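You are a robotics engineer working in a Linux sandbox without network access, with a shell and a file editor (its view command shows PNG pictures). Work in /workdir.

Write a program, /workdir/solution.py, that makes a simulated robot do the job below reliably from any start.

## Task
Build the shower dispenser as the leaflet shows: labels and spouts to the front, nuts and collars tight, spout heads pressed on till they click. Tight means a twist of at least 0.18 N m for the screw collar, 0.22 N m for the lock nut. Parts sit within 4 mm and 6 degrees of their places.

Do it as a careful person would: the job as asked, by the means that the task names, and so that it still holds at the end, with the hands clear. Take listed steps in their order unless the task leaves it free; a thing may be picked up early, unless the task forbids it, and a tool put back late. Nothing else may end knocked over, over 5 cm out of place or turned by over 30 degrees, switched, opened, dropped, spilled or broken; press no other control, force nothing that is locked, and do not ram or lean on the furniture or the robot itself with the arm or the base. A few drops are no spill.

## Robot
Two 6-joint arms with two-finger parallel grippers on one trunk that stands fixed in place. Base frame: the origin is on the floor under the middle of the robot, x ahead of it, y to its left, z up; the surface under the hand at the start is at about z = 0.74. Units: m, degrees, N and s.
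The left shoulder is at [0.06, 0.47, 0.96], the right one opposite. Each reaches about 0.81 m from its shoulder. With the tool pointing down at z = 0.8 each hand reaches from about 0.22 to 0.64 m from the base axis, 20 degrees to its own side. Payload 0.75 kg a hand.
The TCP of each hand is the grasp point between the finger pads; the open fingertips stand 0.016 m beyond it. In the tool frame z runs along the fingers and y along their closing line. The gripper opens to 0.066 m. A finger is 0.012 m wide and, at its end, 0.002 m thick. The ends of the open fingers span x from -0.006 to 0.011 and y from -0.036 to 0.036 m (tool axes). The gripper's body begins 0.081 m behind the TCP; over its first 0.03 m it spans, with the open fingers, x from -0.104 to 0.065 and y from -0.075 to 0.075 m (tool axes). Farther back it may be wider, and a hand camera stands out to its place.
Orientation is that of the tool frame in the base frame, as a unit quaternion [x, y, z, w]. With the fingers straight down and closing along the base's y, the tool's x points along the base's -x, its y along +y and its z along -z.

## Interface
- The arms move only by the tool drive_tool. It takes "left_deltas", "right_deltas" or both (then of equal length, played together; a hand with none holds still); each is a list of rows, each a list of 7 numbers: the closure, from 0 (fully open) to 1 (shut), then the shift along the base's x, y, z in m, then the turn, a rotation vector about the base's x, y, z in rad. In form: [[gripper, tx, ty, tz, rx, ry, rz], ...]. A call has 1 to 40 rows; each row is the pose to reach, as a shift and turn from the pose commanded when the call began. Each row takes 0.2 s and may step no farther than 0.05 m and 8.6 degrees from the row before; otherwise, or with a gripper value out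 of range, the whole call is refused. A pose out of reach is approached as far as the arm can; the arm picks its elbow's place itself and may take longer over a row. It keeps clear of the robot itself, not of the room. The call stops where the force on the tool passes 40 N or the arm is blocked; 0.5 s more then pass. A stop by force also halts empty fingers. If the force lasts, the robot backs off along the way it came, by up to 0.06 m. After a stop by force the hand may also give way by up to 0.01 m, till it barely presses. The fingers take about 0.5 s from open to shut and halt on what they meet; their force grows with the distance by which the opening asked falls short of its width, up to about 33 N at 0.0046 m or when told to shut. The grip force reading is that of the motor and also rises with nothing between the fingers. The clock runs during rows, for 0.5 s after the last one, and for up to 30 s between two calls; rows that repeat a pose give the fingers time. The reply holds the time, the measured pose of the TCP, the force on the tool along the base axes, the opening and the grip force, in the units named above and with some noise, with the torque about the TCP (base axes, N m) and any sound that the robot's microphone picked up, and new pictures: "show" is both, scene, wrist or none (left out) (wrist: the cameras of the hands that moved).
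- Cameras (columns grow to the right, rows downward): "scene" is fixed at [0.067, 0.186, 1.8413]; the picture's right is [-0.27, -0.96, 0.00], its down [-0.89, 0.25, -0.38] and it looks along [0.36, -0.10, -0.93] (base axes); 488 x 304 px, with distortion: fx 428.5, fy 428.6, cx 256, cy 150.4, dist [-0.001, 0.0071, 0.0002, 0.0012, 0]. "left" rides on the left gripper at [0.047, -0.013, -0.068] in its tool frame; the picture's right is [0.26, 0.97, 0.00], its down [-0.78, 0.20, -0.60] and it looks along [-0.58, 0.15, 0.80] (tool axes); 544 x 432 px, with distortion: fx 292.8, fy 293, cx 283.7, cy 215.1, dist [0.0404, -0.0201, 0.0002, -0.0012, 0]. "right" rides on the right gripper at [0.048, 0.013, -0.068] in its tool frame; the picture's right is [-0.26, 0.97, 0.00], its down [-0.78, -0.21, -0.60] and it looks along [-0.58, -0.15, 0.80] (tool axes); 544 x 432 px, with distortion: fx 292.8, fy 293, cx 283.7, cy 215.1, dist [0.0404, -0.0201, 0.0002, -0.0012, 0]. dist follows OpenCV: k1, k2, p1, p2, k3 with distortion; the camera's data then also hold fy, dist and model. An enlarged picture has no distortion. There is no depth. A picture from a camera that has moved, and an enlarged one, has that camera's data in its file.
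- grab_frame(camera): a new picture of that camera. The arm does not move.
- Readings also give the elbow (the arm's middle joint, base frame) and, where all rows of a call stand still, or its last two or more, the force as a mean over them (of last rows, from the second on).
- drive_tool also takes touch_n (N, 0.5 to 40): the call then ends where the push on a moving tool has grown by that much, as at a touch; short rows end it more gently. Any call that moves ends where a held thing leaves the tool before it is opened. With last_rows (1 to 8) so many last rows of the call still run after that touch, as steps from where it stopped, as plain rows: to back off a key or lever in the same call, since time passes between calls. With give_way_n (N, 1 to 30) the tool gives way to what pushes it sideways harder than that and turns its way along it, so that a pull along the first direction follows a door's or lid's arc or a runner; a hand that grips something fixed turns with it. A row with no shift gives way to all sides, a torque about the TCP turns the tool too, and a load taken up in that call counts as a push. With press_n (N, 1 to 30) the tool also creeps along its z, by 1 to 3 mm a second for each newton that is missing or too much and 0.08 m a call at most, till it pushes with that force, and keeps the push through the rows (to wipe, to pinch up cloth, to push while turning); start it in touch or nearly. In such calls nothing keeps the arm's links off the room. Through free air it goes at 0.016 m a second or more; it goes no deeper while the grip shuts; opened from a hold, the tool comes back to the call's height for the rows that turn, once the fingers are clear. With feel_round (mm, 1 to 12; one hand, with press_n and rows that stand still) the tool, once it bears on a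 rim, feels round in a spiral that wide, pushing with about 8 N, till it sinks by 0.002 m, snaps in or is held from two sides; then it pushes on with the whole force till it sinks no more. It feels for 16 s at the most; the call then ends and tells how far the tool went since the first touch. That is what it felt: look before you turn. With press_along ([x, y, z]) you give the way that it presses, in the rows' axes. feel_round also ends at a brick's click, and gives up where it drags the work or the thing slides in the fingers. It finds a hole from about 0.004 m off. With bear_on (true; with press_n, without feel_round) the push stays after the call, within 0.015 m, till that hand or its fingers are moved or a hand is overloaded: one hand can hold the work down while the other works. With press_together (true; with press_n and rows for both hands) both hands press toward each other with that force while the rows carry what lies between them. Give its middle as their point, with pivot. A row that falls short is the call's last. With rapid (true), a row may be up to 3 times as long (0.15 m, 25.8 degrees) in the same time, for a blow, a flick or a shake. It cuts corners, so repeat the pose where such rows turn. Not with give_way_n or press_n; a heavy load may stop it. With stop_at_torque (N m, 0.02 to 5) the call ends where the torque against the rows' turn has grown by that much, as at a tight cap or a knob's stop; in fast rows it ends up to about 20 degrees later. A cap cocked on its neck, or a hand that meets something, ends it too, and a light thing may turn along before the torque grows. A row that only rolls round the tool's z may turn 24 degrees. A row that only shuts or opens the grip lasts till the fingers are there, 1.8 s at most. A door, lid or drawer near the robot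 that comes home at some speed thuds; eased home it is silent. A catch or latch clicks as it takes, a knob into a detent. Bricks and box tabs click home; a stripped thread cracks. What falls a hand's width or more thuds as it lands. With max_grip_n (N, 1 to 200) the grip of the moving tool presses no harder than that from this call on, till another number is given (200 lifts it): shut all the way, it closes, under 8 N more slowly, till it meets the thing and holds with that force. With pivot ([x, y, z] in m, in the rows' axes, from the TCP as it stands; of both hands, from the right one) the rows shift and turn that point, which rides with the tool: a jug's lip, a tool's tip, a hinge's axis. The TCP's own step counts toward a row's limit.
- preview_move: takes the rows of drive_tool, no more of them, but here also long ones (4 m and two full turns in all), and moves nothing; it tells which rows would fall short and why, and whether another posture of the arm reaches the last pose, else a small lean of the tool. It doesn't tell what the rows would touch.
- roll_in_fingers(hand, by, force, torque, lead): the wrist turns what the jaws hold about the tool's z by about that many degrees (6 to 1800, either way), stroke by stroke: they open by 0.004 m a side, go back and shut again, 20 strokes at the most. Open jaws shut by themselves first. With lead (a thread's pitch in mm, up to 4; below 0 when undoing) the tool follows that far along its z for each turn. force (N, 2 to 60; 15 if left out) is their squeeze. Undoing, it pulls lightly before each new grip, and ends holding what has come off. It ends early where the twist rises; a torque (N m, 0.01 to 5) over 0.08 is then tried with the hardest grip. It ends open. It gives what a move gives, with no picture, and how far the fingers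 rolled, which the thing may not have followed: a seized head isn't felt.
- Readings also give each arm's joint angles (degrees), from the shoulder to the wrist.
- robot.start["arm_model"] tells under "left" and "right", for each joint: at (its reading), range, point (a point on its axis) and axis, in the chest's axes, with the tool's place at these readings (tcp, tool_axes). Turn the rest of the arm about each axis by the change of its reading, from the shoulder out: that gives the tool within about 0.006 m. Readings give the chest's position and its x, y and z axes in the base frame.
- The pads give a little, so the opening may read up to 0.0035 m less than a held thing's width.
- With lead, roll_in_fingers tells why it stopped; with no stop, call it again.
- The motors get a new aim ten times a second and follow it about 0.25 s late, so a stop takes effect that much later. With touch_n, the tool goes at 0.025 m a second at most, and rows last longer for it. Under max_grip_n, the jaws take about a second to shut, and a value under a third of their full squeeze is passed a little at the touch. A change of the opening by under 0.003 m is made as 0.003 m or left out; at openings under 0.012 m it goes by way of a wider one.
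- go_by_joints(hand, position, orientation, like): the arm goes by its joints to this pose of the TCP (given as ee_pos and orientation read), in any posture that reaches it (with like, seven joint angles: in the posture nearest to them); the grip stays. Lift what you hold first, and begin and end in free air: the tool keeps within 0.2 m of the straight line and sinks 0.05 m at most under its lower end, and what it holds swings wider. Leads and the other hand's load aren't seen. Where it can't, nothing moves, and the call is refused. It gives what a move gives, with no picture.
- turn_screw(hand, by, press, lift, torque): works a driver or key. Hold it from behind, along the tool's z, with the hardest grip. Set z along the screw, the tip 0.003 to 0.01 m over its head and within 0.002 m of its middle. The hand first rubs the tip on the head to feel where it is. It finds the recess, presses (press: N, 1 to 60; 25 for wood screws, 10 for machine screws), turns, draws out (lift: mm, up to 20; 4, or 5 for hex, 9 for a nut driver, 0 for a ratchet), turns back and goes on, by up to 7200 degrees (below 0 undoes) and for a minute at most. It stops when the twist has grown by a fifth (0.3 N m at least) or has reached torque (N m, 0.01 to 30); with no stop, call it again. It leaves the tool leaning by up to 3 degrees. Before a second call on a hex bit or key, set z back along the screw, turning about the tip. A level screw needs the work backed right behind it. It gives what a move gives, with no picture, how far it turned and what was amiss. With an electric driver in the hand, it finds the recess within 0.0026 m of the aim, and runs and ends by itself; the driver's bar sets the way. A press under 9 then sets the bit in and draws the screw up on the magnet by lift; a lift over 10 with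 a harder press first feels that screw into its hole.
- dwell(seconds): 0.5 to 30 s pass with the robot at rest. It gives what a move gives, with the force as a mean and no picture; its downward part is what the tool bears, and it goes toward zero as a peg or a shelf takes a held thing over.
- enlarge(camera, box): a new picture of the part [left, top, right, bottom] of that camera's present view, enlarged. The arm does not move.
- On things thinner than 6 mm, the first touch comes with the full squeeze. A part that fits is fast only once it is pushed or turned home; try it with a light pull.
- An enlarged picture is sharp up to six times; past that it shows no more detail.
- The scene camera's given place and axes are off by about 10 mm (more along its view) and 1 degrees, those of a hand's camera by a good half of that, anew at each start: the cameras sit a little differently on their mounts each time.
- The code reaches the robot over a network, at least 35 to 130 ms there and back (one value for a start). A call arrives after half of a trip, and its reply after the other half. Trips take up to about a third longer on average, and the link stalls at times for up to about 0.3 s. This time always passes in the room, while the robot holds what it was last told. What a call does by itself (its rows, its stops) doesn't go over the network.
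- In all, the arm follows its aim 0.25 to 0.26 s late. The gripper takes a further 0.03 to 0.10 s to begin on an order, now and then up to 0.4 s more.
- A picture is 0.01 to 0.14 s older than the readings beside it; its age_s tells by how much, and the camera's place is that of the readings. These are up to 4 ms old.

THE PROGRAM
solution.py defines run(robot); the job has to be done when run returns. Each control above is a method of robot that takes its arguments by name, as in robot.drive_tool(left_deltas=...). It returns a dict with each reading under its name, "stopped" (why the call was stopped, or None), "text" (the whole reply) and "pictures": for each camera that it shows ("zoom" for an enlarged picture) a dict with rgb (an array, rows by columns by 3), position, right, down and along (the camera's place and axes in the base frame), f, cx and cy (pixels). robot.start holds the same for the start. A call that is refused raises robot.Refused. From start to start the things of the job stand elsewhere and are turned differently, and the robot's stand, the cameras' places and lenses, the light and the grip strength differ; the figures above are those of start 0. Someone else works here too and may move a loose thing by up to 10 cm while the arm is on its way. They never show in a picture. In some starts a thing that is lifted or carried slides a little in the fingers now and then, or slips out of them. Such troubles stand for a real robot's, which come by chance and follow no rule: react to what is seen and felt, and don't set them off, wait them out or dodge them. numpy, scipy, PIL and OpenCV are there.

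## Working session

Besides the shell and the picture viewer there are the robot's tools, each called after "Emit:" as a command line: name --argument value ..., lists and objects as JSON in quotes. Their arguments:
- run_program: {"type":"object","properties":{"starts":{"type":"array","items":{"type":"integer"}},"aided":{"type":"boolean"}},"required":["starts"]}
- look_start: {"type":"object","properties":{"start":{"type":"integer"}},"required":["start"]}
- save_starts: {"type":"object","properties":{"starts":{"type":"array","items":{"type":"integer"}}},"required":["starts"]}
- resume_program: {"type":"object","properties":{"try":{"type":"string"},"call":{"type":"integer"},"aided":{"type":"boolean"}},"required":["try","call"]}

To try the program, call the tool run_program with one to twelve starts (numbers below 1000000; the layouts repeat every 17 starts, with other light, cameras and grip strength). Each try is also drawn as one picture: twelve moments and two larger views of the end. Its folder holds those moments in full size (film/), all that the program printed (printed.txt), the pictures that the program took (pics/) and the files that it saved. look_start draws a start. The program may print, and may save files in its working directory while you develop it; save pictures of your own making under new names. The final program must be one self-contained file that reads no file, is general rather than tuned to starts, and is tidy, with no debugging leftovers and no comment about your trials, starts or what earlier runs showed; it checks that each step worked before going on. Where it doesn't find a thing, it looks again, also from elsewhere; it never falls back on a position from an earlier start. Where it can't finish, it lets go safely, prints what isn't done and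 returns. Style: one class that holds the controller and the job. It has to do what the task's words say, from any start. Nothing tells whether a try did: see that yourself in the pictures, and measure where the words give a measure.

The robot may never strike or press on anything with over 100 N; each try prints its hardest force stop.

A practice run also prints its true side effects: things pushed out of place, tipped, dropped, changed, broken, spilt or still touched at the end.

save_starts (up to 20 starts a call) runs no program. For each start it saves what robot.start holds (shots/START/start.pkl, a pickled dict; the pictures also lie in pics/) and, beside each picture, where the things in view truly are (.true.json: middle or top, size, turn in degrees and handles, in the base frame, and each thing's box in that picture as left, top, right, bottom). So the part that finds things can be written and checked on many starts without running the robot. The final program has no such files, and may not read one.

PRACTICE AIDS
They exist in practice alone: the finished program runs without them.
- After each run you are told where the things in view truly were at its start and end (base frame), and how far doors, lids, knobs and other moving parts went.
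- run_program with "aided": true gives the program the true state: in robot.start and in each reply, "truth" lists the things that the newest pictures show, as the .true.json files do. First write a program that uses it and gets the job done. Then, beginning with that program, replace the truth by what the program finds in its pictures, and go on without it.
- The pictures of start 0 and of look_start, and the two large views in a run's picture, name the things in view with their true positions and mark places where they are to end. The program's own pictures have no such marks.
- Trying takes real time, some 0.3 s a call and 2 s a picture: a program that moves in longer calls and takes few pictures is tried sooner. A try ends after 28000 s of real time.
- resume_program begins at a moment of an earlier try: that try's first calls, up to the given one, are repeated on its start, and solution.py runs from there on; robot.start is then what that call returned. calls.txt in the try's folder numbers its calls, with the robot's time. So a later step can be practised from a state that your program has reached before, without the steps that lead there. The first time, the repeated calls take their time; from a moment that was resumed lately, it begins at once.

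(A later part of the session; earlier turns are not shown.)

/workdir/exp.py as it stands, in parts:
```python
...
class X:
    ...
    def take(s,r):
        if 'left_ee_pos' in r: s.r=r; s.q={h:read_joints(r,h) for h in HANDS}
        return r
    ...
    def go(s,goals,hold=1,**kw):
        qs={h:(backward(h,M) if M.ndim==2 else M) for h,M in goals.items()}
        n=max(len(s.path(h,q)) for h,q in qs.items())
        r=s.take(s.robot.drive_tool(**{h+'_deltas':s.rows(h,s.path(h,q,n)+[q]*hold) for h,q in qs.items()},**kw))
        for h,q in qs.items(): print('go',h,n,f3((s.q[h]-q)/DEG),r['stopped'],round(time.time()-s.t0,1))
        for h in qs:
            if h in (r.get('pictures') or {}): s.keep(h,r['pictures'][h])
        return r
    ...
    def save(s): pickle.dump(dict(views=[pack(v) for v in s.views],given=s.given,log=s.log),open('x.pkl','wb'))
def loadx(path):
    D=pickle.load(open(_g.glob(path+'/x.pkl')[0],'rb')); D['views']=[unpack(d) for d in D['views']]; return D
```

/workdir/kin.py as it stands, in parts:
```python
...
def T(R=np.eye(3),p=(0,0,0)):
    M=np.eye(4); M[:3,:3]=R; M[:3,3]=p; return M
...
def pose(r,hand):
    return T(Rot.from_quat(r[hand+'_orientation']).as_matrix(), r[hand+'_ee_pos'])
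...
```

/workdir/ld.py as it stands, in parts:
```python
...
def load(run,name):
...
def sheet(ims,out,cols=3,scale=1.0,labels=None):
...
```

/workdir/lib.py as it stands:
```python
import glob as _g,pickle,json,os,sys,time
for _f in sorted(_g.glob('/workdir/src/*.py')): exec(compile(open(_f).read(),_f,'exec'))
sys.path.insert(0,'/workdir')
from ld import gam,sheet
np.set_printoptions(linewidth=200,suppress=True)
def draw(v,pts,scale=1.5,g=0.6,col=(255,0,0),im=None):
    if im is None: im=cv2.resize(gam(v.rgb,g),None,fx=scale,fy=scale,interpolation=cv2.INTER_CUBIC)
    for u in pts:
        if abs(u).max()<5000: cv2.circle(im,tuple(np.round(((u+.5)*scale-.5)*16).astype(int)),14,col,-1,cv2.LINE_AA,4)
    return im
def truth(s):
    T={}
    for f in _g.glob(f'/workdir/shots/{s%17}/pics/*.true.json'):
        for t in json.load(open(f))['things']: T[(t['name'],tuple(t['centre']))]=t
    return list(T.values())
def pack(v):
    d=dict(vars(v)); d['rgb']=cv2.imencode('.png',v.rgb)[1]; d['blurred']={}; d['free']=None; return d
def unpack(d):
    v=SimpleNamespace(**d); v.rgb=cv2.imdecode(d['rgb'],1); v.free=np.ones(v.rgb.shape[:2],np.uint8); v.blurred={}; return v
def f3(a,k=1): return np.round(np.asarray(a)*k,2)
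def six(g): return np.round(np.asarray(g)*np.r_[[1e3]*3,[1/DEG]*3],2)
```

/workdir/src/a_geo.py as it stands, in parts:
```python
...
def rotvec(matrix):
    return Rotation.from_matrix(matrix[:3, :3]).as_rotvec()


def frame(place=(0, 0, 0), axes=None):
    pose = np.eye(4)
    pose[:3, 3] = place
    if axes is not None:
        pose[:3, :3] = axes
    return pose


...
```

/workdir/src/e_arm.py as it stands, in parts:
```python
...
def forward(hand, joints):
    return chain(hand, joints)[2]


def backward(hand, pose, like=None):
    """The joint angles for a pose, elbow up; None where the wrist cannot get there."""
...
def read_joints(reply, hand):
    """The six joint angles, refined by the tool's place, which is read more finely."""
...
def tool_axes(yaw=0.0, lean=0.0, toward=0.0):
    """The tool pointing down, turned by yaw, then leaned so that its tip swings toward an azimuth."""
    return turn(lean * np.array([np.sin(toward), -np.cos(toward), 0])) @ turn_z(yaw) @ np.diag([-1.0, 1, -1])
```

Emit:
run_program --starts '[0,1,2,3,4,5,6,7,8]'

```text
start 0: the program ran to its end; ended at 29 s after 12 calls; force stops 0; side effects: none; picture: runs/006_start0/film.png
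truly, at the start (base frame, m): shampoo flask middle [0.588, 0.272, 0.805], turned -104.0 degrees; shampoo sign middle [0.489, 0.234, 0.761], turned -92.0 degrees; pump insert middle [0.506, -0.152, 0.824], turned -86.0 degrees; conditioner flask middle [0.513, 0.137, 0.805], turned -35.0 degrees; conditioner sign middle [0.495, 0.374, 0.761], turned -92.0 degrees; pump insert middle [0.51, -0.212, 0.824], turned -86.0 degrees; body wash flask middle [0.433, 0.513, 0.805], turned -67.0 degrees; body wash sign middle [0.492, 0.304, 0.761], turned -92.0 degrees; pump insert middle [0.514, -0.271, 0.824], turned -86.0 degrees; locking yoke middle [0.251, 0.011, 0.754], turned -93.0 degrees; drip pan middle [0.34, 0.317, 0.749], turned -92.0 degrees; drip grid middle [0.226, 0.327, 0.754], turned -77.0 degrees; screw collar middle [0.391, -0.139, 0.749], turned -87.0 degrees; spout head middle [0.311, -0.209, 0.751], turned -127.0 degrees; screw collar middle [0.4, -0.295, 0.749], turned -59.0 degrees; spout head middle [0.278, -0.281, 0.751], turned -98.0 degrees
truly, at the end (base frame, m): shampoo flask middle [0.588, 0.272, 0.805], turned -104.0 degrees; shampoo sign middle [0.489, 0.234, 0.761], turned -92.0 degrees; pump insert middle [0.506, -0.152, 0.824], turned -86.0 degrees; conditioner flask middle [0.513, 0.137, 0.805], turned -35.0 degrees; conditioner sign middle [0.495, 0.374, 0.761], turned -92.0 degrees; pump insert middle [0.51, -0.212, 0.824], turned -86.0 degrees; body wash flask middle [0.433, 0.513, 0.805], turned -67.0 degrees; body wash sign middle [0.492, 0.304, 0.761], turned -92.0 degrees; pump insert middle [0.514, -0.271, 0.824], turned -86.0 degrees; locking yoke middle [0.251, 0.011, 0.754], turned -93.0 degrees; drip pan middle [0.34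, 0.317, 0.749], turned -92.0 degrees; drip grid middle [0.226, 0.327, 0.754], turned -77.0 degrees; screw collar middle [0.391, -0.139, 0.749], turned -87.0 degrees; spout head middle [0.311, -0.209, 0.751], turned -127.0 degrees; screw collar middle [0.4, -0.295, 0.749], turned -59.0 degrees; spout head middle [0.278, -0.281, 0.751], turned -98.0 degrees

start 1: the program ran to its end; ended at 30 s after 12 calls; force stops 0; side effects: none; picture: runs/006_start1/film.png
truly, at the start (base frame, m): shampoo flask middle [0.362, 0.068, 0.805], turned 87.0 degrees; shampoo sign middle [0.443, 0.12, 0.761], turned -90.0 degrees; pump insert middle [0.562, -0.366, 0.824], turned -85.0 degrees; conditioner flask middle [0.548, 0.096, 0.805], turned -109.0 degrees; conditioner sign middle [0.443, 0.26, 0.761], turned -90.0 degrees; pump insert middle [0.567, -0.426, 0.824], turned -85.0 degrees; body wash flask middle [0.564, -0.112, 0.805], turned 71.0 degrees; body wash sign middle [0.443, 0.19, 0.761], turned -90.0 degrees; pump insert middle [0.572, -0.486, 0.824], turned -85.0 degrees; locking yoke middle [0.292, -0.118, 0.754], turned -88.0 degrees; drip pan middle [0.353, 0.324, 0.749], turned -99.0 degrees; drip grid middle [0.269, 0.229, 0.754], turned -98.0 degrees; screw collar middle [0.581, -0.264, 0.749], turned -66.0 degrees; spout head middle [0.333, -0.342, 0.751], turned -108.0 degrees; screw collar middle [0.437, -0.363, 0.749], turned 94.0 degrees; spout head middle [0.327, -0.427, 0.751], turned 61.0 degrees
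truly, at the end (base frame, m): shampoo flask middle [0.362, 0.068, 0.805], turned 87.0 degrees; shampoo sign middle [0.443, 0.12, 0.761], turned -90.0 degrees; pump insert middle [0.562, -0.366, 0.824], turned -85.0 degrees; conditioner flask middle [0.548, 0.096, 0.805], turned -109.0 degrees; conditioner sign middle [0.443, 0.26, 0.761], turned -90.0 degrees; pump insert middle [0.567, -0.426, 0.824], turned -85.0 degrees; body wash flask middle [0.564, -0.112, 0.805], turned 71.0 degrees; body wash sign middle [0.443, 0.19, 0.761], turned -90.0 degrees; pump insert middle [0.572, -0.486, 0.824], turned -85.0 degrees; locking yoke middle [0.292, -0.118, 0.754], turned -88.0 degrees; drip pan middle [0.353, 0.324, 0.749], turned -99.0 degrees; drip grid middle [0.269, 0.229, 0.754], turned -98.0 degrees; screw collar middle [0.581, -0.264, 0.749], turned -66.0 degrees; spout head middle [0.333, -0.342, 0.751], turned -108.0 degrees; screw collar middle [0.437, -0.363, 0.749], turned 94.0 degrees; spout head middle [0.327, -0.427, 0.751], turned 61.0 degrees

start 2: the program ran to its end; ended at 30 s after 12 calls; force stops 0; side effects: none; picture: runs/006_start2/film.png
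truly, at the start (base frame, m): shampoo flask middle [0.511, 0.132, 0.805], turned 69.0 degrees; shampoo sign middle [0.368, 0.259, 0.761], turned -86.0 degrees; pump insert middle [0.484, -0.16, 0.824], turned -96.0 degrees; conditioner flask middle [0.49, 0.211, 0.805], turned 0.0 degrees; conditioner sign middle [0.359, 0.399, 0.761], turned -86.0 degrees; pump insert middle [0.478, -0.219, 0.824], turned -96.0 degrees; body wash flask middle [0.509, 0.508, 0.805], turned 140.0 degrees; body wash sign middle [0.363, 0.329, 0.761], turned -86.0 degrees; pump insert middle [0.472, -0.279, 0.824], turned -96.0 degrees; locking yoke middle [0.261, 0.012, 0.754], turned -85.0 degrees; drip pan middle [0.271, 0.281, 0.749], turned -93.0 degrees; drip grid middle [0.207, 0.352, 0.754], turned -91.0 degrees; screw collar middle [0.379, -0.209, 0.749], turned -97.0 degrees; spout head middle [0.365, -0.158, 0.751], turned -90.0 degrees; screw collar middle [0.389, -0.278, 0.749], turned -6.0 degrees; spout head middle [0.289, -0.188, 0.751], turned -92.0 degrees
truly, at the end (base frame, m): shampoo flask middle [0.511, 0.132, 0.805], turned 69.0 degrees; shampoo sign middle [0.368, 0.259, 0.761], turned -86.0 degrees; pump insert middle [0.484, -0.16, 0.824], turned -96.0 degrees; conditioner flask middle [0.49, 0.211, 0.805], turned 0.0 degrees; conditioner sign middle [0.359, 0.399, 0.761], turned -86.0 degrees; pump insert middle [0.478, -0.219, 0.824], turned -96.0 degrees; body wash flask middle [0.509, 0.508, 0.805], turned 140.0 degrees; body wash sign middle [0.363, 0.329, 0.761], turned -86.0 degrees; pump insert middle [0.472, -0.279, 0.824], turned -96.0 degrees; locking yoke middle [0.261, 0.012, 0.754], turned -85.0 degrees; drip pan middle [0.271, 0.281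, 0.749], turned -93.0 degrees; drip grid middle [0.207, 0.352, 0.754], turned -91.0 degrees; screw collar middle [0.379, -0.209, 0.749], turned -97.0 degrees; spout head middle [0.365, -0.158, 0.751], turned -90.0 degrees; screw collar middle [0.389, -0.278, 0.749], turned -6.0 degrees; spout head middle [0.289, -0.188, 0.751], turned -92.0 degrees

start 3: the program ran to its end; ended at 29 s after 12 calls; force stops 0; side effects: none; picture: runs/006_start3/film.png
truly, at the start (base frame, m): shampoo flask middle [0.548, 0.217, 0.805], turned -81.0 degrees; shampoo sign middle [0.483, 0.18, 0.761], turned -86.0 degrees; pump insert middle [0.606, -0.324, 0.824], turned -86.0 degrees; conditioner flask middle [0.661, -0.129, 0.805], turned -84.0 degrees; conditioner sign middle [0.473, 0.319, 0.761], turned -86.0 degrees; pump insert middle [0.61, -0.384, 0.824], turned -86.0 degrees; body wash flask middle [0.637, 0.058, 0.805], turned 18.0 degrees; body wash sign middle [0.478, 0.249, 0.761], turned -86.0 degrees; pump insert middle [0.615, -0.444, 0.824], turned -86.0 degrees; locking yoke middle [0.331, -0.107, 0.754], turned -93.0 degrees; drip pan middle [0.407, 0.247, 0.749], turned -90.0 degrees; drip grid middle [0.334, 0.237, 0.754], turned -86.0 degrees; screw collar middle [0.597, -0.19, 0.749], turned -100.0 degrees; spout head middle [0.423, -0.308, 0.751], turned -94.0 degrees; screw collar middle [0.528, -0.319, 0.749], turned 123.0 degrees; spout head middle [0.473, -0.388, 0.751], turned -175.0 degrees
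truly, at the end (base frame, m): shampoo flask middle [0.548, 0.217, 0.805], turned -81.0 degrees; shampoo sign middle [0.483, 0.18, 0.761], turned -86.0 degrees; pump insert middle [0.606, -0.324, 0.824], turned -86.0 degrees; conditioner flask middle [0.661, -0.129, 0.805], turned -84.0 degrees; conditioner sign middle [0.473, 0.319, 0.761], turned -86.0 degrees; pump insert middle [0.61, -0.384, 0.824], turned -86.0 degrees; body wash flask middle [0.637, 0.058, 0.805], turned 18.0 degrees; body wash sign middle [0.478, 0.249, 0.761], turned -86.0 degrees; pump insert middle [0.615, -0.444, 0.824], turned -86.0 degrees; locking yoke middle [0.331, -0.107, 0.754], turned -93.0 degrees; drip pan middle [0.407, 0.247, 0.749], turned -90.0 degrees; drip grid middle [0.334, 0.237, 0.754], turned -86.0 degrees; screw collar middle [0.597, -0.19, 0.749], turned -100.0 degrees; spout head middle [0.423, -0.308, 0.751], turned -94.0 degrees; screw collar middle [0.528, -0.319, 0.749], turned 123.0 degrees; spout head middle [0.473, -0.388, 0.751], turned -175.0 degrees

start 4: the program ran to its end; ended at 29 s after 12 calls; force stops 0; side effects: none; picture: runs/006_start4/film.png
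truly, at the start (base frame, m): shampoo flask middle [0.513, 0.26, 0.805], turned -91.0 degrees; shampoo sign middle [0.372, 0.35, 0.761], turned -92.0 degrees; pump insert middle [0.535, -0.146, 0.824], turned -90.0 degrees; conditioner flask middle [0.623, 0.495, 0.805], turned 82.0 degrees; conditioner sign middle [0.377, 0.49, 0.761], turned -92.0 degrees; pump insert middle [0.535, -0.206, 0.824], turned -90.0 degrees; body wash flask middle [0.477, 0.505, 0.805], turned 119.0 degrees; body wash sign middle [0.374, 0.42, 0.761], turned -92.0 degrees; pump insert middle [0.535, -0.266, 0.824], turned -90.0 degrees; locking yoke middle [0.236, 0.156, 0.754], turned -98.0 degrees; drip pan middle [0.313, 0.44, 0.749], turned -90.0 degrees; drip grid middle [0.245, 0.427, 0.754], turned -82.0 degrees; screw collar middle [0.455, -0.094, 0.749], turned -88.0 degrees; spout head middle [0.394, -0.039, 0.751], turned -92.0 degrees; screw collar middle [0.456, -0.187, 0.749], turned 6.0 degrees; spout head middle [0.222, -0.113, 0.751], turned -84.0 degrees
truly, at the end (base frame, m): shampoo flask middle [0.513, 0.26, 0.805], turned -91.0 degrees; shampoo sign middle [0.372, 0.35, 0.761], turned -92.0 degrees; pump insert middle [0.535, -0.146, 0.824], turned -90.0 degrees; conditioner flask middle [0.623, 0.495, 0.805], turned 82.0 degrees; conditioner sign middle [0.377, 0.49, 0.761], turned -92.0 degrees; pump insert middle [0.535, -0.206, 0.824], turned -90.0 degrees; body wash flask middle [0.477, 0.505, 0.805], turned 119.0 degrees; body wash sign middle [0.374, 0.42, 0.761], turned -92.0 degrees; pump insert middle [0.535, -0.266, 0.824], turned -90.0 degrees; locking yoke middle [0.236, 0.156, 0.754], turned -98.0 degrees; drip pan middle [0.313, 0.44,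 0.749], turned -90.0 degrees; drip grid middle [0.245, 0.427, 0.754], turned -82.0 degrees; screw collar middle [0.455, -0.094, 0.749], turned -88.0 degrees; spout head middle [0.394, -0.039, 0.751], turned -92.0 degrees; screw collar middle [0.456, -0.187, 0.749], turned 6.0 degrees; spout head middle [0.222, -0.113, 0.751], turned -84.0 degrees

start 5: the program ran to its end; ended at 29 s after 12 calls; force stops 0; side effects: none; picture: runs/006_start5/film.png
truly, at the start (base frame, m): shampoo flask middle [0.735, 0.363, 0.805], turned -177.0 degrees; shampoo sign middle [0.45, 0.185, 0.761], turned -82.0 degrees; pump insert middle [0.642, -0.287, 0.824], turned -109.0 degrees; conditioner flask middle [0.668, 0.256, 0.805], turned -14.0 degrees; conditioner sign middle [0.43, 0.324, 0.761], turned -82.0 degrees; pump insert middle [0.623, -0.343, 0.824], turned -109.0 degrees; body wash flask middle [0.558, 0.185, 0.805], turned 39.0 degrees; body wash sign middle [0.44, 0.254, 0.761], turned -82.0 degrees; pump insert middle [0.603, -0.4, 0.824], turned -109.0 degrees; locking yoke middle [0.32, 0.003, 0.754], turned -94.0 degrees; drip pan middle [0.329, 0.292, 0.749], turned -95.0 degrees; drip grid middle [0.244, 0.226, 0.754], turned -89.0 degrees; screw collar middle [0.483, -0.215, 0.749], turned -91.0 degrees; spout head middle [0.41, -0.196, 0.751], turned 110.0 degrees; screw collar middle [0.502, -0.278, 0.749], turned -101.0 degrees; spout head middle [0.396, -0.266, 0.751], turned 134.0 degrees
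truly, at the end (base frame, m): shampoo flask middle [0.735, 0.363, 0.805], turned -177.0 degrees; shampoo sign middle [0.45, 0.185, 0.761], turned -82.0 degrees; pump insert middle [0.642, -0.287, 0.824], turned -109.0 degrees; conditioner flask middle [0.668, 0.256, 0.805], turned -14.0 degrees; conditioner sign middle [0.43, 0.324, 0.761], turned -82.0 degrees; pump insert middle [0.623, -0.343, 0.824], turned -109.0 degrees; body wash flask middle [0.558, 0.185, 0.805], turned 39.0 degrees; body wash sign middle [0.44, 0.254, 0.761], turned -82.0 degrees; pump insert middle [0.603, -0.4, 0.824], turned -109.0 degrees; locking yoke middle [0.32, 0.003, 0.754], turned -94.0 degrees; drip pan middle [0.329, 0.292, 0.749], turned -95.0 degrees; drip grid middle [0.244, 0.226, 0.754], turned -89.0 degrees; screw collar middle [0.483, -0.215, 0.749], turned -91.0 degrees; spout head middle [0.41, -0.196, 0.751], turned 110.0 degrees; screw collar middle [0.502, -0.278, 0.749], turned -101.0 degrees; spout head middle [0.396, -0.266, 0.751], turned 134.0 degrees

start 6: the program ran to its end; ended at 29 s after 12 calls; force stops 0; side effects: none; picture: runs/006_start6/film.png
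truly, at the start (base frame, m): shampoo flask middle [0.586, 0.438, 0.805], turned 22.0 degrees; shampoo sign middle [0.399, 0.289, 0.761], turned -83.0 degrees; pump insert middle [0.503, -0.121, 0.824], turned -81.0 degrees; conditioner flask middle [0.53, 0.0, 0.805], turned 144.0 degrees; conditioner sign middle [0.382, 0.428, 0.761], turned -83.0 degrees; pump insert middle [0.512, -0.18, 0.824], turned -81.0 degrees; body wash flask middle [0.58, 0.577, 0.805], turned 94.0 degrees; body wash sign middle [0.391, 0.359, 0.761], turned -83.0 degrees; pump insert middle [0.521, -0.239, 0.824], turned -81.0 degrees; locking yoke middle [0.242, 0.02, 0.754], turned -96.0 degrees; drip pan middle [0.289, 0.332, 0.749], turned -93.0 degrees; drip grid middle [0.219, 0.314, 0.754], turned -85.0 degrees; screw collar middle [0.397, -0.181, 0.749], turned -91.0 degrees; spout head middle [0.403, -0.098, 0.751], turned 113.0 degrees; screw collar middle [0.384, -0.234, 0.749], turned -5.0 degrees; spout head middle [0.272, -0.226, 0.751], turned -116.0 degrees
truly, at the end (base frame, m): shampoo flask middle [0.586, 0.438, 0.805], turned 22.0 degrees; shampoo sign middle [0.399, 0.289, 0.761], turned -83.0 degrees; pump insert middle [0.503, -0.121, 0.824], turned -81.0 degrees; conditioner flask middle [0.53, 0.0, 0.805], turned 144.0 degrees; conditioner sign middle [0.382, 0.428, 0.761], turned -83.0 degrees; pump insert middle [0.512, -0.18, 0.824], turned -81.0 degrees; body wash flask middle [0.58, 0.577, 0.805], turned 94.0 degrees; body wash sign middle [0.391, 0.359, 0.761], turned -83.0 degrees; pump insert middle [0.521, -0.239, 0.824], turned -81.0 degrees; locking yoke middle [0.242, 0.02, 0.754], turned -96.0 degrees; drip pan middle [0.289, 0.332, 0.749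], turned -93.0 degrees; drip grid middle [0.219, 0.314, 0.754], turned -85.0 degrees; screw collar middle [0.397, -0.181, 0.749], turned -91.0 degrees; spout head middle [0.403, -0.098, 0.751], turned 113.0 degrees; screw collar middle [0.384, -0.234, 0.749], turned -5.0 degrees; spout head middle [0.272, -0.226, 0.751], turned -116.0 degrees

start 7: the program ran to its end; ended at 30 s after 12 calls; force stops 0; side effects: none; picture: runs/006_start7/film.png
truly, at the start (base frame, m): shampoo flask middle [0.626, 0.482, 0.805], turned 87.0 degrees; shampoo sign middle [0.464, 0.248, 0.761], turned -78.0 degrees; pump insert middle [0.583, -0.313, 0.824], turned -104.0 degrees; conditioner flask middle [0.556, 0.174, 0.805], turned 160.0 degrees; conditioner sign middle [0.435, 0.385, 0.761], turned -78.0 degrees; pump insert middle [0.568, -0.371, 0.824], turned -104.0 degrees; body wash flask middle [0.616, 0.283, 0.805], turned 155.0 degrees; body wash sign middle [0.45, 0.316, 0.761], turned -78.0 degrees; pump insert middle [0.554, -0.429, 0.824], turned -104.0 degrees; locking yoke middle [0.292, -0.023, 0.754], turned -105.0 degrees; drip pan middle [0.353, 0.271, 0.749], turned -89.0 degrees; drip grid middle [0.284, 0.327, 0.754], turned -89.0 degrees; screw collar middle [0.539, -0.185, 0.749], turned -119.0 degrees; spout head middle [0.455, -0.209, 0.751], turned 73.0 degrees; screw collar middle [0.458, -0.314, 0.749], turned -127.0 degrees; spout head middle [0.364, -0.246, 0.751], turned 163.0 degrees
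truly, at the end (base frame, m): shampoo flask middle [0.626, 0.482, 0.805], turned 87.0 degrees; shampoo sign middle [0.464, 0.248, 0.761], turned -78.0 degrees; pump insert middle [0.583, -0.313, 0.824], turned -104.0 degrees; conditioner flask middle [0.556, 0.174, 0.805], turned 160.0 degrees; conditioner sign middle [0.435, 0.385, 0.761], turned -78.0 degrees; pump insert middle [0.568, -0.371, 0.824], turned -104.0 degrees; body wash flask middle [0.616, 0.283, 0.805], turned 155.0 degrees; body wash sign middle [0.45, 0.316, 0.761], turned -78.0 degrees; pump insert middle [0.554, -0.429, 0.824], turned -104.0 degrees; locking yoke middle [0.292, -0.023, 0.754], turned -105.0 degrees; drip pan middle [0.353, 0.271, 0.749], turned -89.0 degrees; drip grid middle [0.284, 0.327, 0.754], turned -89.0 degrees; screw collar middle [0.539, -0.185, 0.749], turned -119.0 degrees; spout head middle [0.455, -0.209, 0.751], turned 73.0 degrees; screw collar middle [0.458, -0.314, 0.749], turned -127.0 degrees; spout head middle [0.364, -0.246, 0.751], turned 163.0 degrees

start 8: the program ran to its end; ended at 29 s after 12 calls; force stops 0; side effects: none; picture: runs/006_start8/film.png
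truly, at the start (base frame, m): shampoo flask middle [0.53, 0.336, 0.805], turned -26.0 degrees; shampoo sign middle [0.43, 0.215, 0.761], turned -84.0 degrees; pump insert middle [0.508, -0.359, 0.824], turned -69.0 degrees; conditioner flask middle [0.242, 0.124, 0.805], turned 78.0 degrees; pump insert middle [0.529, -0.415, 0.824], turned -69.0 degrees; body wash flask middle [0.542, 0.243, 0.805], turned 74.0 degrees; pump insert middle [0.55, -0.471, 0.824], turned -69.0 degrees; locking yoke middle [0.274, -0.096, 0.754], turned -92.0 degrees; drip pan middle [0.309, 0.316, 0.749], turned -81.0 degrees; drip grid middle [0.229, 0.263, 0.754], turned -93.0 degrees; screw collar middle [0.381, -0.291, 0.749], turned -102.0 degrees; spout head middle [0.406, -0.228, 0.751], turned -113.0 degrees; screw collar middle [0.387, -0.371, 0.749], turned -65.0 degrees; spout head middle [0.284, -0.295, 0.751], turned -68.0 degrees; screw collar middle [0.423, -0.437, 0.749], turned 150.0 degrees; spout head middle [0.335, -0.468, 0.751], turned -73.0 degrees
truly, at the end (base frame, m): shampoo flask middle [0.53, 0.336, 0.805], turned -26.0 degrees; pump insert middle [0.508, -0.359, 0.824], turned -69.0 degrees; conditioner flask middle [0.242, 0.124, 0.805], turned 78.0 degrees; pump insert middle [0.529, -0.415, 0.824], turned -69.0 degrees; body wash flask middle [0.542, 0.243, 0.805], turned 74.0 degrees; pump insert middle [0.55, -0.471, 0.824], turned -69.0 degrees; locking yoke middle [0.274, -0.096, 0.754], turned -92.0 degrees; drip pan middle [0.309, 0.316, 0.749], turned -81.0 degrees; drip grid middle [0.229, 0.263, 0.754], turned -93.0 degrees; screw collar middle [0.381, -0.291, 0.749], turned -102.0 degrees; spout head middle [0.406, -0.228, 0.751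], turned -113.0 degrees; screw collar middle [0.387, -0.371, 0.749], turned -65.0 degrees; spout head middle [0.284, -0.295, 0.751], turned -68.0 degrees; screw collar middle [0.423, -0.437, 0.749], turned 150.0 degrees; spout head middle [0.335, -0.468, 0.751], turned -73.0 degrees; lock nut middle [0.214, -0.344, 0.749], turned -116.0 degrees
```

```bash
cd /workdir; cat runs/006_start0/log.txt; ls -l --time-style=full-iso runs/006_*/x.pkl | awk '{print $7,$9}'
```

```text
go left 15 [-0.39  0.08 -1.72  1.02  1.63 -0.31] None 2.6
go right 15 [ 0.21 -0.2  -1.07  0.71  1.14  0.19] None 2.6
go left 7 [-0.25  0.56  1.64  0.08 -1.11 -0.5 ] None 4.7
go right 7 [-0.32  1.04  0.44  0.39 -0.49 -0.4 ] None 4.7
go left 1 [-0.04  0.21 -0.3  -0.07  0.2   0.  ] None 6.0
go right 1 [-0.03  0.03 -0.09 -0.21 -0.01  0.1 ] None 6.0
go left 1 [ 0.01  0.01 -0.08  0.   -0.29  0.  ] None 7.4
go right 1 [ 0.03  0.16 -0.24 -0.19  0.39  0.  ] None 7.4
go left 8 [ 0.71  0.53 -0.9  -0.72  0.78  0.55] None 9.2
go right 8 [ 0.74  0.22 -0.34 -1.11  0.25  0.45] None 9.2
go left 7 [ 0.41 -0.64 -1.22 -0.39  1.09  0.6 ] None 11.0
go right 7 [-0.29 -1.38 -0.03 -0.19  0.21 -0.3 ] None 11.0
go left 7 [-0.33  0.46  0.76  0.01 -0.23 -0.76] None 12.3
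go left 5 [-0.86 -0.96  2.71  1.05 -1.65 -0.21] None 13.5
go left 14 [ 0.74 -1.83 -1.2  -0.02  1.63  0.57] None 14.9
go right 8 [-0.14  2.19 -2.2   0.11  1.08 -0.26] None 16.3
go right 5 [-0.53 -2.42  4.95  0.66 -2.02  0.09] None 17.4
go right 14 [ 0.86 -0.96 -1.42  0.09  0.84  0.37] None 18.8
23:34:46.963295464 runs/006_start0/x.pkl
23:34:30.199294663 runs/006_start1/x.pkl
23:34:31.227294712 runs/006_start2/x.pkl
23:34:29.487294629 runs/006_start3/x.pkl
23:34:30.447294675 runs/006_start4/x.pkl
23:34:59.003296040 runs/006_start5/x.pkl
23:34:49.255295574 runs/006_start6/x.pkl
23:34:47.287393328 runs/006_start7/x.pkl
23:34:48.683295547 runs/006_start8/x.pkl
```

```bash
cd /workdir; cat > t4.py <<'E'
exec(open('/workdir/lib.py').read())
import kin
for st in (0,1,3):
  L=pickle.load(open(f'runs/005_start{st}/e3.pkl','rb'))
  for h in HANDS:
    q0=read_joints(L[0][1],h); C0=kin.pose(L[0][1],h)
    D=[(r['cmd'],read_joints(r,h)) for t,r in L[1:] if r.get('hand')==h]
    def res(e,mode):
        T0=forward(h,q0+e[:6]); out=[]
        for C,q in D:
            Ck=frame(C[:3,3]-C0[:3,3]+T0[:3,3],C[:3,:3]@C0[:3,:3].T@T0[:3,:3])
            out.append((backward(h,Ck,q)-(e[:6] if mode else 0)-q)/DEG)
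        return np.array(out)
    for mode in (0,1):
        w=np.ones(len(D))[:,None]; w[6:-1]=.3; w[1:5]=.3
        s=least_squares(lambda e:np.r_[(res(e,mode)*w*DEG/JOINT_PLAY).ravel(),e/(5*DEG)],np.zeros(6))
        R=res(s.x,mode); print(st,h,mode,f3(s.x/DEG),round(s.cost,1),f3(R[3]),f3(R[6:-1].mean(0)),f3(R[-1]))
E
python t4.py
```

```text
0 left 0 [-0.11 -0.85  0.13  0.35 -0.43 -0.13] 43.9 [-0.8  -0.25 -0.58  0.17  0.18 -0.66] [-0.02 -0.77 -0.36  0.08 -0.16  0.08] [ 0.46 -0.85  0.51  0.06 -0.19  0.58]
0 left 1 [ 0.04 -0.84 -1.6   0.14  0.94 -0.  ] 36.7 [-0.52 -0.06  0.07 -0.05  0.34 -0.  ] [-0.02 -0.26  0.07  0.03  0.01  0.04] [ 0.71 -0.39  0.7  -0.06  0.25  0.85]
0 right 0 [ 0.06 -0.79 -0.49  0.13  0.08 -0.14] 41.1 [-0.17 -0.04 -0.66  0.58 -0.22 -0.15] [ 0.17 -1.01 -0.62  0.01 -0.05  0.03] [-0.46 -0.7  -0.11  0.02  0.12 -0.43]
0 right 1 [ 0.12 -0.7  -0.21  0.26 -0.5   0.  ] 27.6 [-0.16  0.54  0.11  0.47 -0.4  -0.05] [ 0.05 -0.07 -0.32  0.05  0.03 -0.07] [-0.47  0.08  0.44 -0.03  0.05 -0.27]
1 left 0 [-0.08 -1.87  1.51  0.35 -0.93  0.19] 34.7 [-0.07  0.   -0.6   0.39 -0.05 -0.24] [ 0.03 -1.   -0.35 -0.04  0.    0.24] [ 0.03 -0.48  0.04  0.04  0.02  0.07]
1 left 1 [ 0.04 -1.02 -0.61  0.13  0.11  0.  ] 28.1 [ 0.11  0.66 -0.08  0.21 -0.06 -0.14] [ 0.05 -0.06 -0.05 -0.1  -0.    0.02] [ 0.23  0.35  0.3  -0.06  0.14  0.09]
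1 right 0 [-0.12 -0.76  0.17 -0.02 -0.16 -0.12] 27.4 [-0.19 -0.29  0.13  0.36 -0.09 -0.25] [ 0.01 -0.95 -0.31 -0.03 -0.12  0.05] [-0.54 -0.83  0.37  0.07  0.01 -0.32]
1 right 1 [-0.1  -0.84 -0.29  0.08  0.12 -0.  ] 23.6 [ 0.    0.2   0.29  0.24 -0.04  0.03] [ 0.11 -0.31 -0.21  0.03 -0.11  0.03] [-0.38 -0.26  0.34  0.05  0.21 -0.19]
3 left 0 [ 0.01 -0.89  0.13  0.25 -0.42 -0.02] 35.3 [-0.11 -0.41 -0.46  0.42 -0.07 -0.06] [ 0.14 -0.71 -0.38 -0.07 -0.25  0.21] [-0.53 -0.84  0.25  0.1   0.22 -0.38]
3 left 1 [ 0.24 -0.64 -0.57 -0.04 -0.27 -0.  ] 25.7 [ 0.09 -0.16  0.23  0.33  0.    0.21] [ 0.04  0.02 -0.14 -0.07 -0.16  0.15] [-0.27 -0.31  0.6   0.08  0.4  -0.07]
3 right 0 [-0.01 -0.59 -0.02  0.39 -0.21  0.06] 31.3 [-0.18 -0.18 -0.19  0.31 -0.33 -0.17] [ 0.14 -0.72 -0.46 -0.09 -0.06  0.26] [-0.23 -0.7   0.34  0.01  0.1  -0.16]
3 right 1 [ 0.14 -0.4  -0.46  0.14 -0.26 -0.  ] 26.6 [ 0.07  0.    0.27  0.06 -0.29  0.05] [ 0.03 -0.2  -0.26 -0.19 -0.05  0.05] [-0.06 -0.3   0.6  -0.16  0.16 -0.04]
```

```bash
cd /workdir; cat > solution.py <<'E'
exec(open('/workdir/exp.py').read())
def run(robot):
    x=X(robot)
    P=lambda h:frame((.42,SIDE[h]*.2,.95),tool_axes(-SIDE[h]*30*DEG,15*DEG,-SIDE[h]*40*DEG))
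    x.go({h:P(h) for h in HANDS})
    SAG=np.array([0,.75,.35,0,0,0])*DEG
    qc={h:x.q[h]-SAG for h in HANDS}
    def cmd(new,hold=0,n=1):
        rows={}
        for h in new:
            A=forward(h,qc[h]); rr=[]
            for k in range(1,n+1):
                B=forward(h,qc[h]+(new[h]-qc[h])*k/n); rr.append([0.,*map(float,B[:3,3]-A[:3,3]),*map(float,rotvec(B[:3,:3]@A[:3,:3].T))])
            rows[h+'_deltas']=rr+[rr[-1]]*hold; qc[h]=new[h]
        r=x.take(robot.drive_tool(**rows)); x.log.append(({h:qc[h].copy() for h in HANDS},dict(x.q),r['t']))
    q0=dict(qc)
    for jl,jr in ((4,1),(2,3),(0,5)):
        base=dict(qc)
        for k in list(range(1,21))+list(range(19,-1,-1)):
            cmd({'left':base['left']+np.eye(6)[jl]*k*.08*DEG,'right':base['right']+np.eye(6)[jr]*k*(.15 if jr==1 else .08)*DEG})
    for k in range(6): cmd(dict(qc))
    x.save()
E
```

```text
(no output)
```

Emit:
run_program --starts '[0]'

```text
start 0: the program ran to its end; ended at 100 s after 127 calls; force stops 0; side effects: none; picture: runs/007_start0/film.png
truly, at the start (base frame, m): shampoo flask middle [0.588, 0.272, 0.805], turned -104.0 degrees; shampoo sign middle [0.489, 0.234, 0.761], turned -92.0 degrees; pump insert middle [0.506, -0.152, 0.824], turned -86.0 degrees; conditioner flask middle [0.513, 0.137, 0.805], turned -35.0 degrees; conditioner sign middle [0.495, 0.374, 0.761], turned -92.0 degrees; pump insert middle [0.51, -0.212, 0.824], turned -86.0 degrees; body wash flask middle [0.433, 0.513, 0.805], turned -67.0 degrees; body wash sign middle [0.492, 0.304, 0.761], turned -92.0 degrees; pump insert middle [0.514, -0.271, 0.824], turned -86.0 degrees; locking yoke middle [0.251, 0.011, 0.754], turned -93.0 degrees; drip pan middle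 [0.34, 0.317, 0.749], turned -92.0 degrees; drip grid middle [0.226, 0.327, 0.754], turned -77.0 degrees; screw collar middle [0.391, -0.139, 0.749], turned -87.0 degrees; spout head middle [0.311, -0.209, 0.751], turned -127.0 degrees; screw collar middle [0.4, -0.295, 0.749], turned -59.0 degrees; spout head middle [0.278, -0.281, 0.751], turned -98.0 degrees
truly, at the end (base frame, m): shampoo flask middle [0.588, 0.272, 0.805], turned -104.0 degrees; shampoo sign middle [0.489, 0.234, 0.761], turned -92.0 degrees; pump insert middle [0.506, -0.152, 0.824], turned -86.0 degrees; conditioner flask middle [0.513, 0.137, 0.805], turned -35.0 degrees; conditioner sign middle [0.495, 0.374, 0.761], turned -92.0 degrees; pump insert middle [0.51, -0.212, 0.824], turned -86.0 degrees; body wash flask middle [0.433, 0.513, 0.805], turned -67.0 degrees; body wash sign middle [0.492, 0.304, 0.761], turned -92.0 degrees; pump insert middle [0.514, -0.271, 0.824], turned -86.0 degrees; locking yoke middle [0.251, 0.011, 0.754], turned -93.0 degrees; drip pan middle [0.34, 0.317, 0.749], turned -92.0 degrees; drip grid middle [0.226, 0.327, 0.754], turned -77.0 degrees; screw collar middle [0.391, -0.139, 0.749], turned -87.0 degrees; spout head middle [0.311, -0.209, 0.751], turned -127.0 degrees; screw collar middle [0.4, -0.295, 0.749], turned -59.0 degrees; spout head middle [0.278, -0.281, 0.751], turned -98.0 degrees
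```

```bash
cd /workdir; cat > t5.py <<'E'
exec(open('/workdir/exp.py').read())
L=loadx('runs/007*')['log']
for b,(jl,jr) in enumerate(((4,1),(2,3),(0,5))):
    S=L[b*40:b*40+40]
    for h,j in (('left',jl),('right',jr)):
        Q=np.array([q[h] for c,q,t in S])/DEG; Q-=Q[0]
        print(h,j+1,' '.join('%.2f'%a for a in Q[:,j]),'| others sd',f3(Q.std(0)))
print(f3(np.array([q['left']-L[-1][1]['left'] for c,q,t in L[-6:]])/DEG))
E
python t5.py
```

```text
left 5 0.00 -0.01 0.39 0.42 0.42 0.60 0.59 0.62 1.03 1.02 1.02 1.04 1.42 1.43 1.42 1.53 1.52 1.52 1.81 2.12 2.12 2.26 1.73 1.84 1.95 1.94 1.40 1.32 1.32 1.32 1.32 1.53 1.52 1.00 1.01 1.01 1.04 1.03 0.51 0.50 | others sd [0.1  0.02 0.28 0.21 0.57 0.19]
right 2 0.00 -0.01 -0.01 0.00 -0.00 -0.04 0.03 0.13 0.47 0.50 0.79 1.04 1.06 1.12 1.24 1.36 1.44 1.45 1.81 1.95 2.02 2.03 2.08 2.09 2.07 2.05 2.06 2.05 1.98 1.83 1.74 1.72 1.31 1.28 1.03 0.93 0.86 0.61 0.53 0.34 | others sd [0.07 0.75 0.12 0.11 0.22 0.14]
left 3 0.00 0.11 0.16 0.28 0.36 0.36 0.44 0.54 0.73 0.98 0.99 1.08 1.09 1.27 1.29 1.31 1.29 1.30 1.30 1.32 1.33 1.39 1.38 1.30 1.31 1.28 0.94 0.92 0.90 0.88 0.90 0.93 0.91 0.80 0.79 0.77 0.78 0.70 0.59 0.19 | others sd [0.01 0.02 0.4  0.12 0.3  0.06]
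right 4 0.00 0.00 -0.00 0.10 0.49 0.49 0.49 0.49 0.68 0.69 0.69 0.69 0.69 0.69 0.69 0.70 1.09 1.10 1.10 1.10 1.10 1.10 1.10 1.10 1.10 1.10 1.10 1.19 1.19 0.90 0.90 0.89 0.89 0.37 0.47 0.47 0.47 0.47 0.47 -0.22 | others sd [0.03 0.13 0.03 0.37 0.13 0.1 ]
left 1 0.00 0.02 0.05 0.09 0.09 0.09 0.25 0.28 0.35 0.49 0.53 0.63 0.64 0.74 0.87 1.05 1.07 1.13 1.14 1.27 1.27 1.28 1.28 1.29 1.26 1.28 1.29 1.29 1.22 1.05 0.96 0.85 0.84 0.83 0.72 0.64 0.46 0.46 0.33 0.24 | others sd [0.44 0.03 0.05 0.07 0.28 0.1 ]
right 6 0.00 0.00 0.00 0.00 0.20 0.20 0.20 0.40 0.40 0.40 0.40 0.70 0.70 0.70 0.70 1.10 1.10 1.10 1.10 1.10 1.10 1.10 1.10 1.10 1.10 1.10 1.10 1.10 1.10 0.60 0.60 0.60 0.60 0.60 0.20 0.20 0.20 0.20 0.20 0.20 | others sd [0.03 0.09 0.08 0.13 0.17 0.41]
[[ 0.05  0.06 -0.07 -0.02  0.04  0.  ]
 [ 0.05  0.02 -0.04 -0.02  0.03  0.  ]
 [ 0.05  0.02 -0.04 -0.02  0.03  0.  ]
 [ 0.04 -0.    0.   -0.02  0.    0.  ]
 [ 0.03  0.   -0.01 -0.03 -0.01  0.  ]
 [ 0.    0.    0.    0.    0.    0.  ]]
```

```bash
cd /workdir; cat > t5.py <<'E'
exec(open('/workdir/exp.py').read())
L=loadx('runs/007*')['log']
Q=np.array([q['left'] for c,q,t in L])/DEG; Q-=Q[0]
for j in (2,3,4,5): print(j+1,' '.join('%.2f'%a for a in Q[78:,j]))
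for j in (2,3): print(j+1,' '.join('%.2f'%a for a in Q[:40,j]))
print(np.diff([t for c,q,t in L])[:20])
E
python t5.py
```

```text
3 -0.26 -0.65 -0.70 -0.71 -0.72 -0.73 -0.74 -0.69 -0.68 -0.68 -0.68 -0.68 -0.65 -0.61 -0.61 -0.62 -0.63 -0.59 -0.56 -0.56 -0.60 -0.60 -0.61 -0.63 -0.64 -0.65 -0.65 -0.71 -0.72 -0.73 -0.72 -0.71 -0.71 -0.72 -0.71 -0.72 -0.73 -0.73 -0.75 -0.75 -0.71 -0.72 -0.74 -0.71 -0.71 -0.66 -0.67 -0.66
4 0.21 0.23 0.23 0.14 0.11 0.12 0.42 0.43 0.41 0.32 0.31 0.33 0.30 0.30 0.30 0.31 0.21 0.21 0.21 0.30 0.30 0.31 0.32 0.38 0.38 0.39 0.41 0.42 0.32 0.32 0.30 0.31 0.31 0.31 0.30 0.30 0.30 0.30 0.31 0.31 0.30 0.30 0.31 0.30 0.30 0.30 0.30 0.33
5 0.62 0.93 0.96 0.95 0.95 0.95 0.32 0.29 0.30 0.30 0.41 0.30 0.23 0.25 0.26 0.26 0.24 0.10 0.10 0.61 0.74 0.85 0.84 0.93 0.92 0.91 0.92 0.83 0.82 0.82 0.83 0.84 0.84 0.82 0.72 0.71 0.51 0.51 0.53 0.53 0.46 0.45 0.43 0.43 0.43 0.40 0.39 0.40
6 -0.50 -0.50 -0.40 -0.40 -0.20 -0.20 -0.40 -0.40 -0.40 -0.40 -0.40 -0.30 -0.30 -0.30 -0.30 -0.30 -0.30 -0.30 -0.30 -0.30 -0.30 -0.30 -0.30 -0.40 -0.40 -0.50 -0.50 -0.60 -0.50 -0.50 -0.50 -0.50 -0.50 -0.50 -0.50 -0.50 -0.50 -0.50 -0.50 -0.50 -0.50 -0.50 -0.50 -0.50 -0.50 -0.50 -0.50 -0.50
3 0.00 0.02 0.02 -0.03 -0.04 -0.07 -0.08 -0.06 -0.12 -0.14 -0.15 -0.21 -0.33 -0.34 -0.35 -0.35 -0.36 -0.36 -0.37 -0.46 -0.47 -0.51 -0.53 -0.53 -0.62 -0.63 -0.68 -0.65 -0.65 -0.65 -0.66 -0.73 -0.75 -0.77 -0.76 -0.76 -0.81 -0.82 -0.85 -0.85
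4 0.00 -0.00 -0.00 -0.00 0.02 0.60 0.60 0.60 0.61 0.61 0.61 0.61 0.60 0.60 0.60 0.60 0.59 0.59 0.30 0.10 0.10 0.09 0.39 0.39 0.29 0.29 0.19 0.19 0.19 0.19 0.19 0.19 0.19 0.39 0.39 0.39 0.39 0.39 0.29 0.28
[0.8 0.7 0.8 0.7 0.8 0.8 0.7 0.8 0.8 0.7 0.8 0.7 0.8 0.8 0.7 0.8 0.8 1.  0.9 0.7]
```

```bash
cd /workdir; cat > t6.py <<'E'
exec(open('/workdir/exp.py').read())
D=loadx('runs/006_start3'); V=D['views']
idx=[i for h in HANDS for i,v in enumerate(V) if v.hand==h and v.opening>.06]
sheet([gam(V[i].rgb,.8)[::-1,::-1] for i in idx],'v/a.png',cols=4,scale=.85,labels=idx)
E
python t6.py
```

```text
(no output)
```

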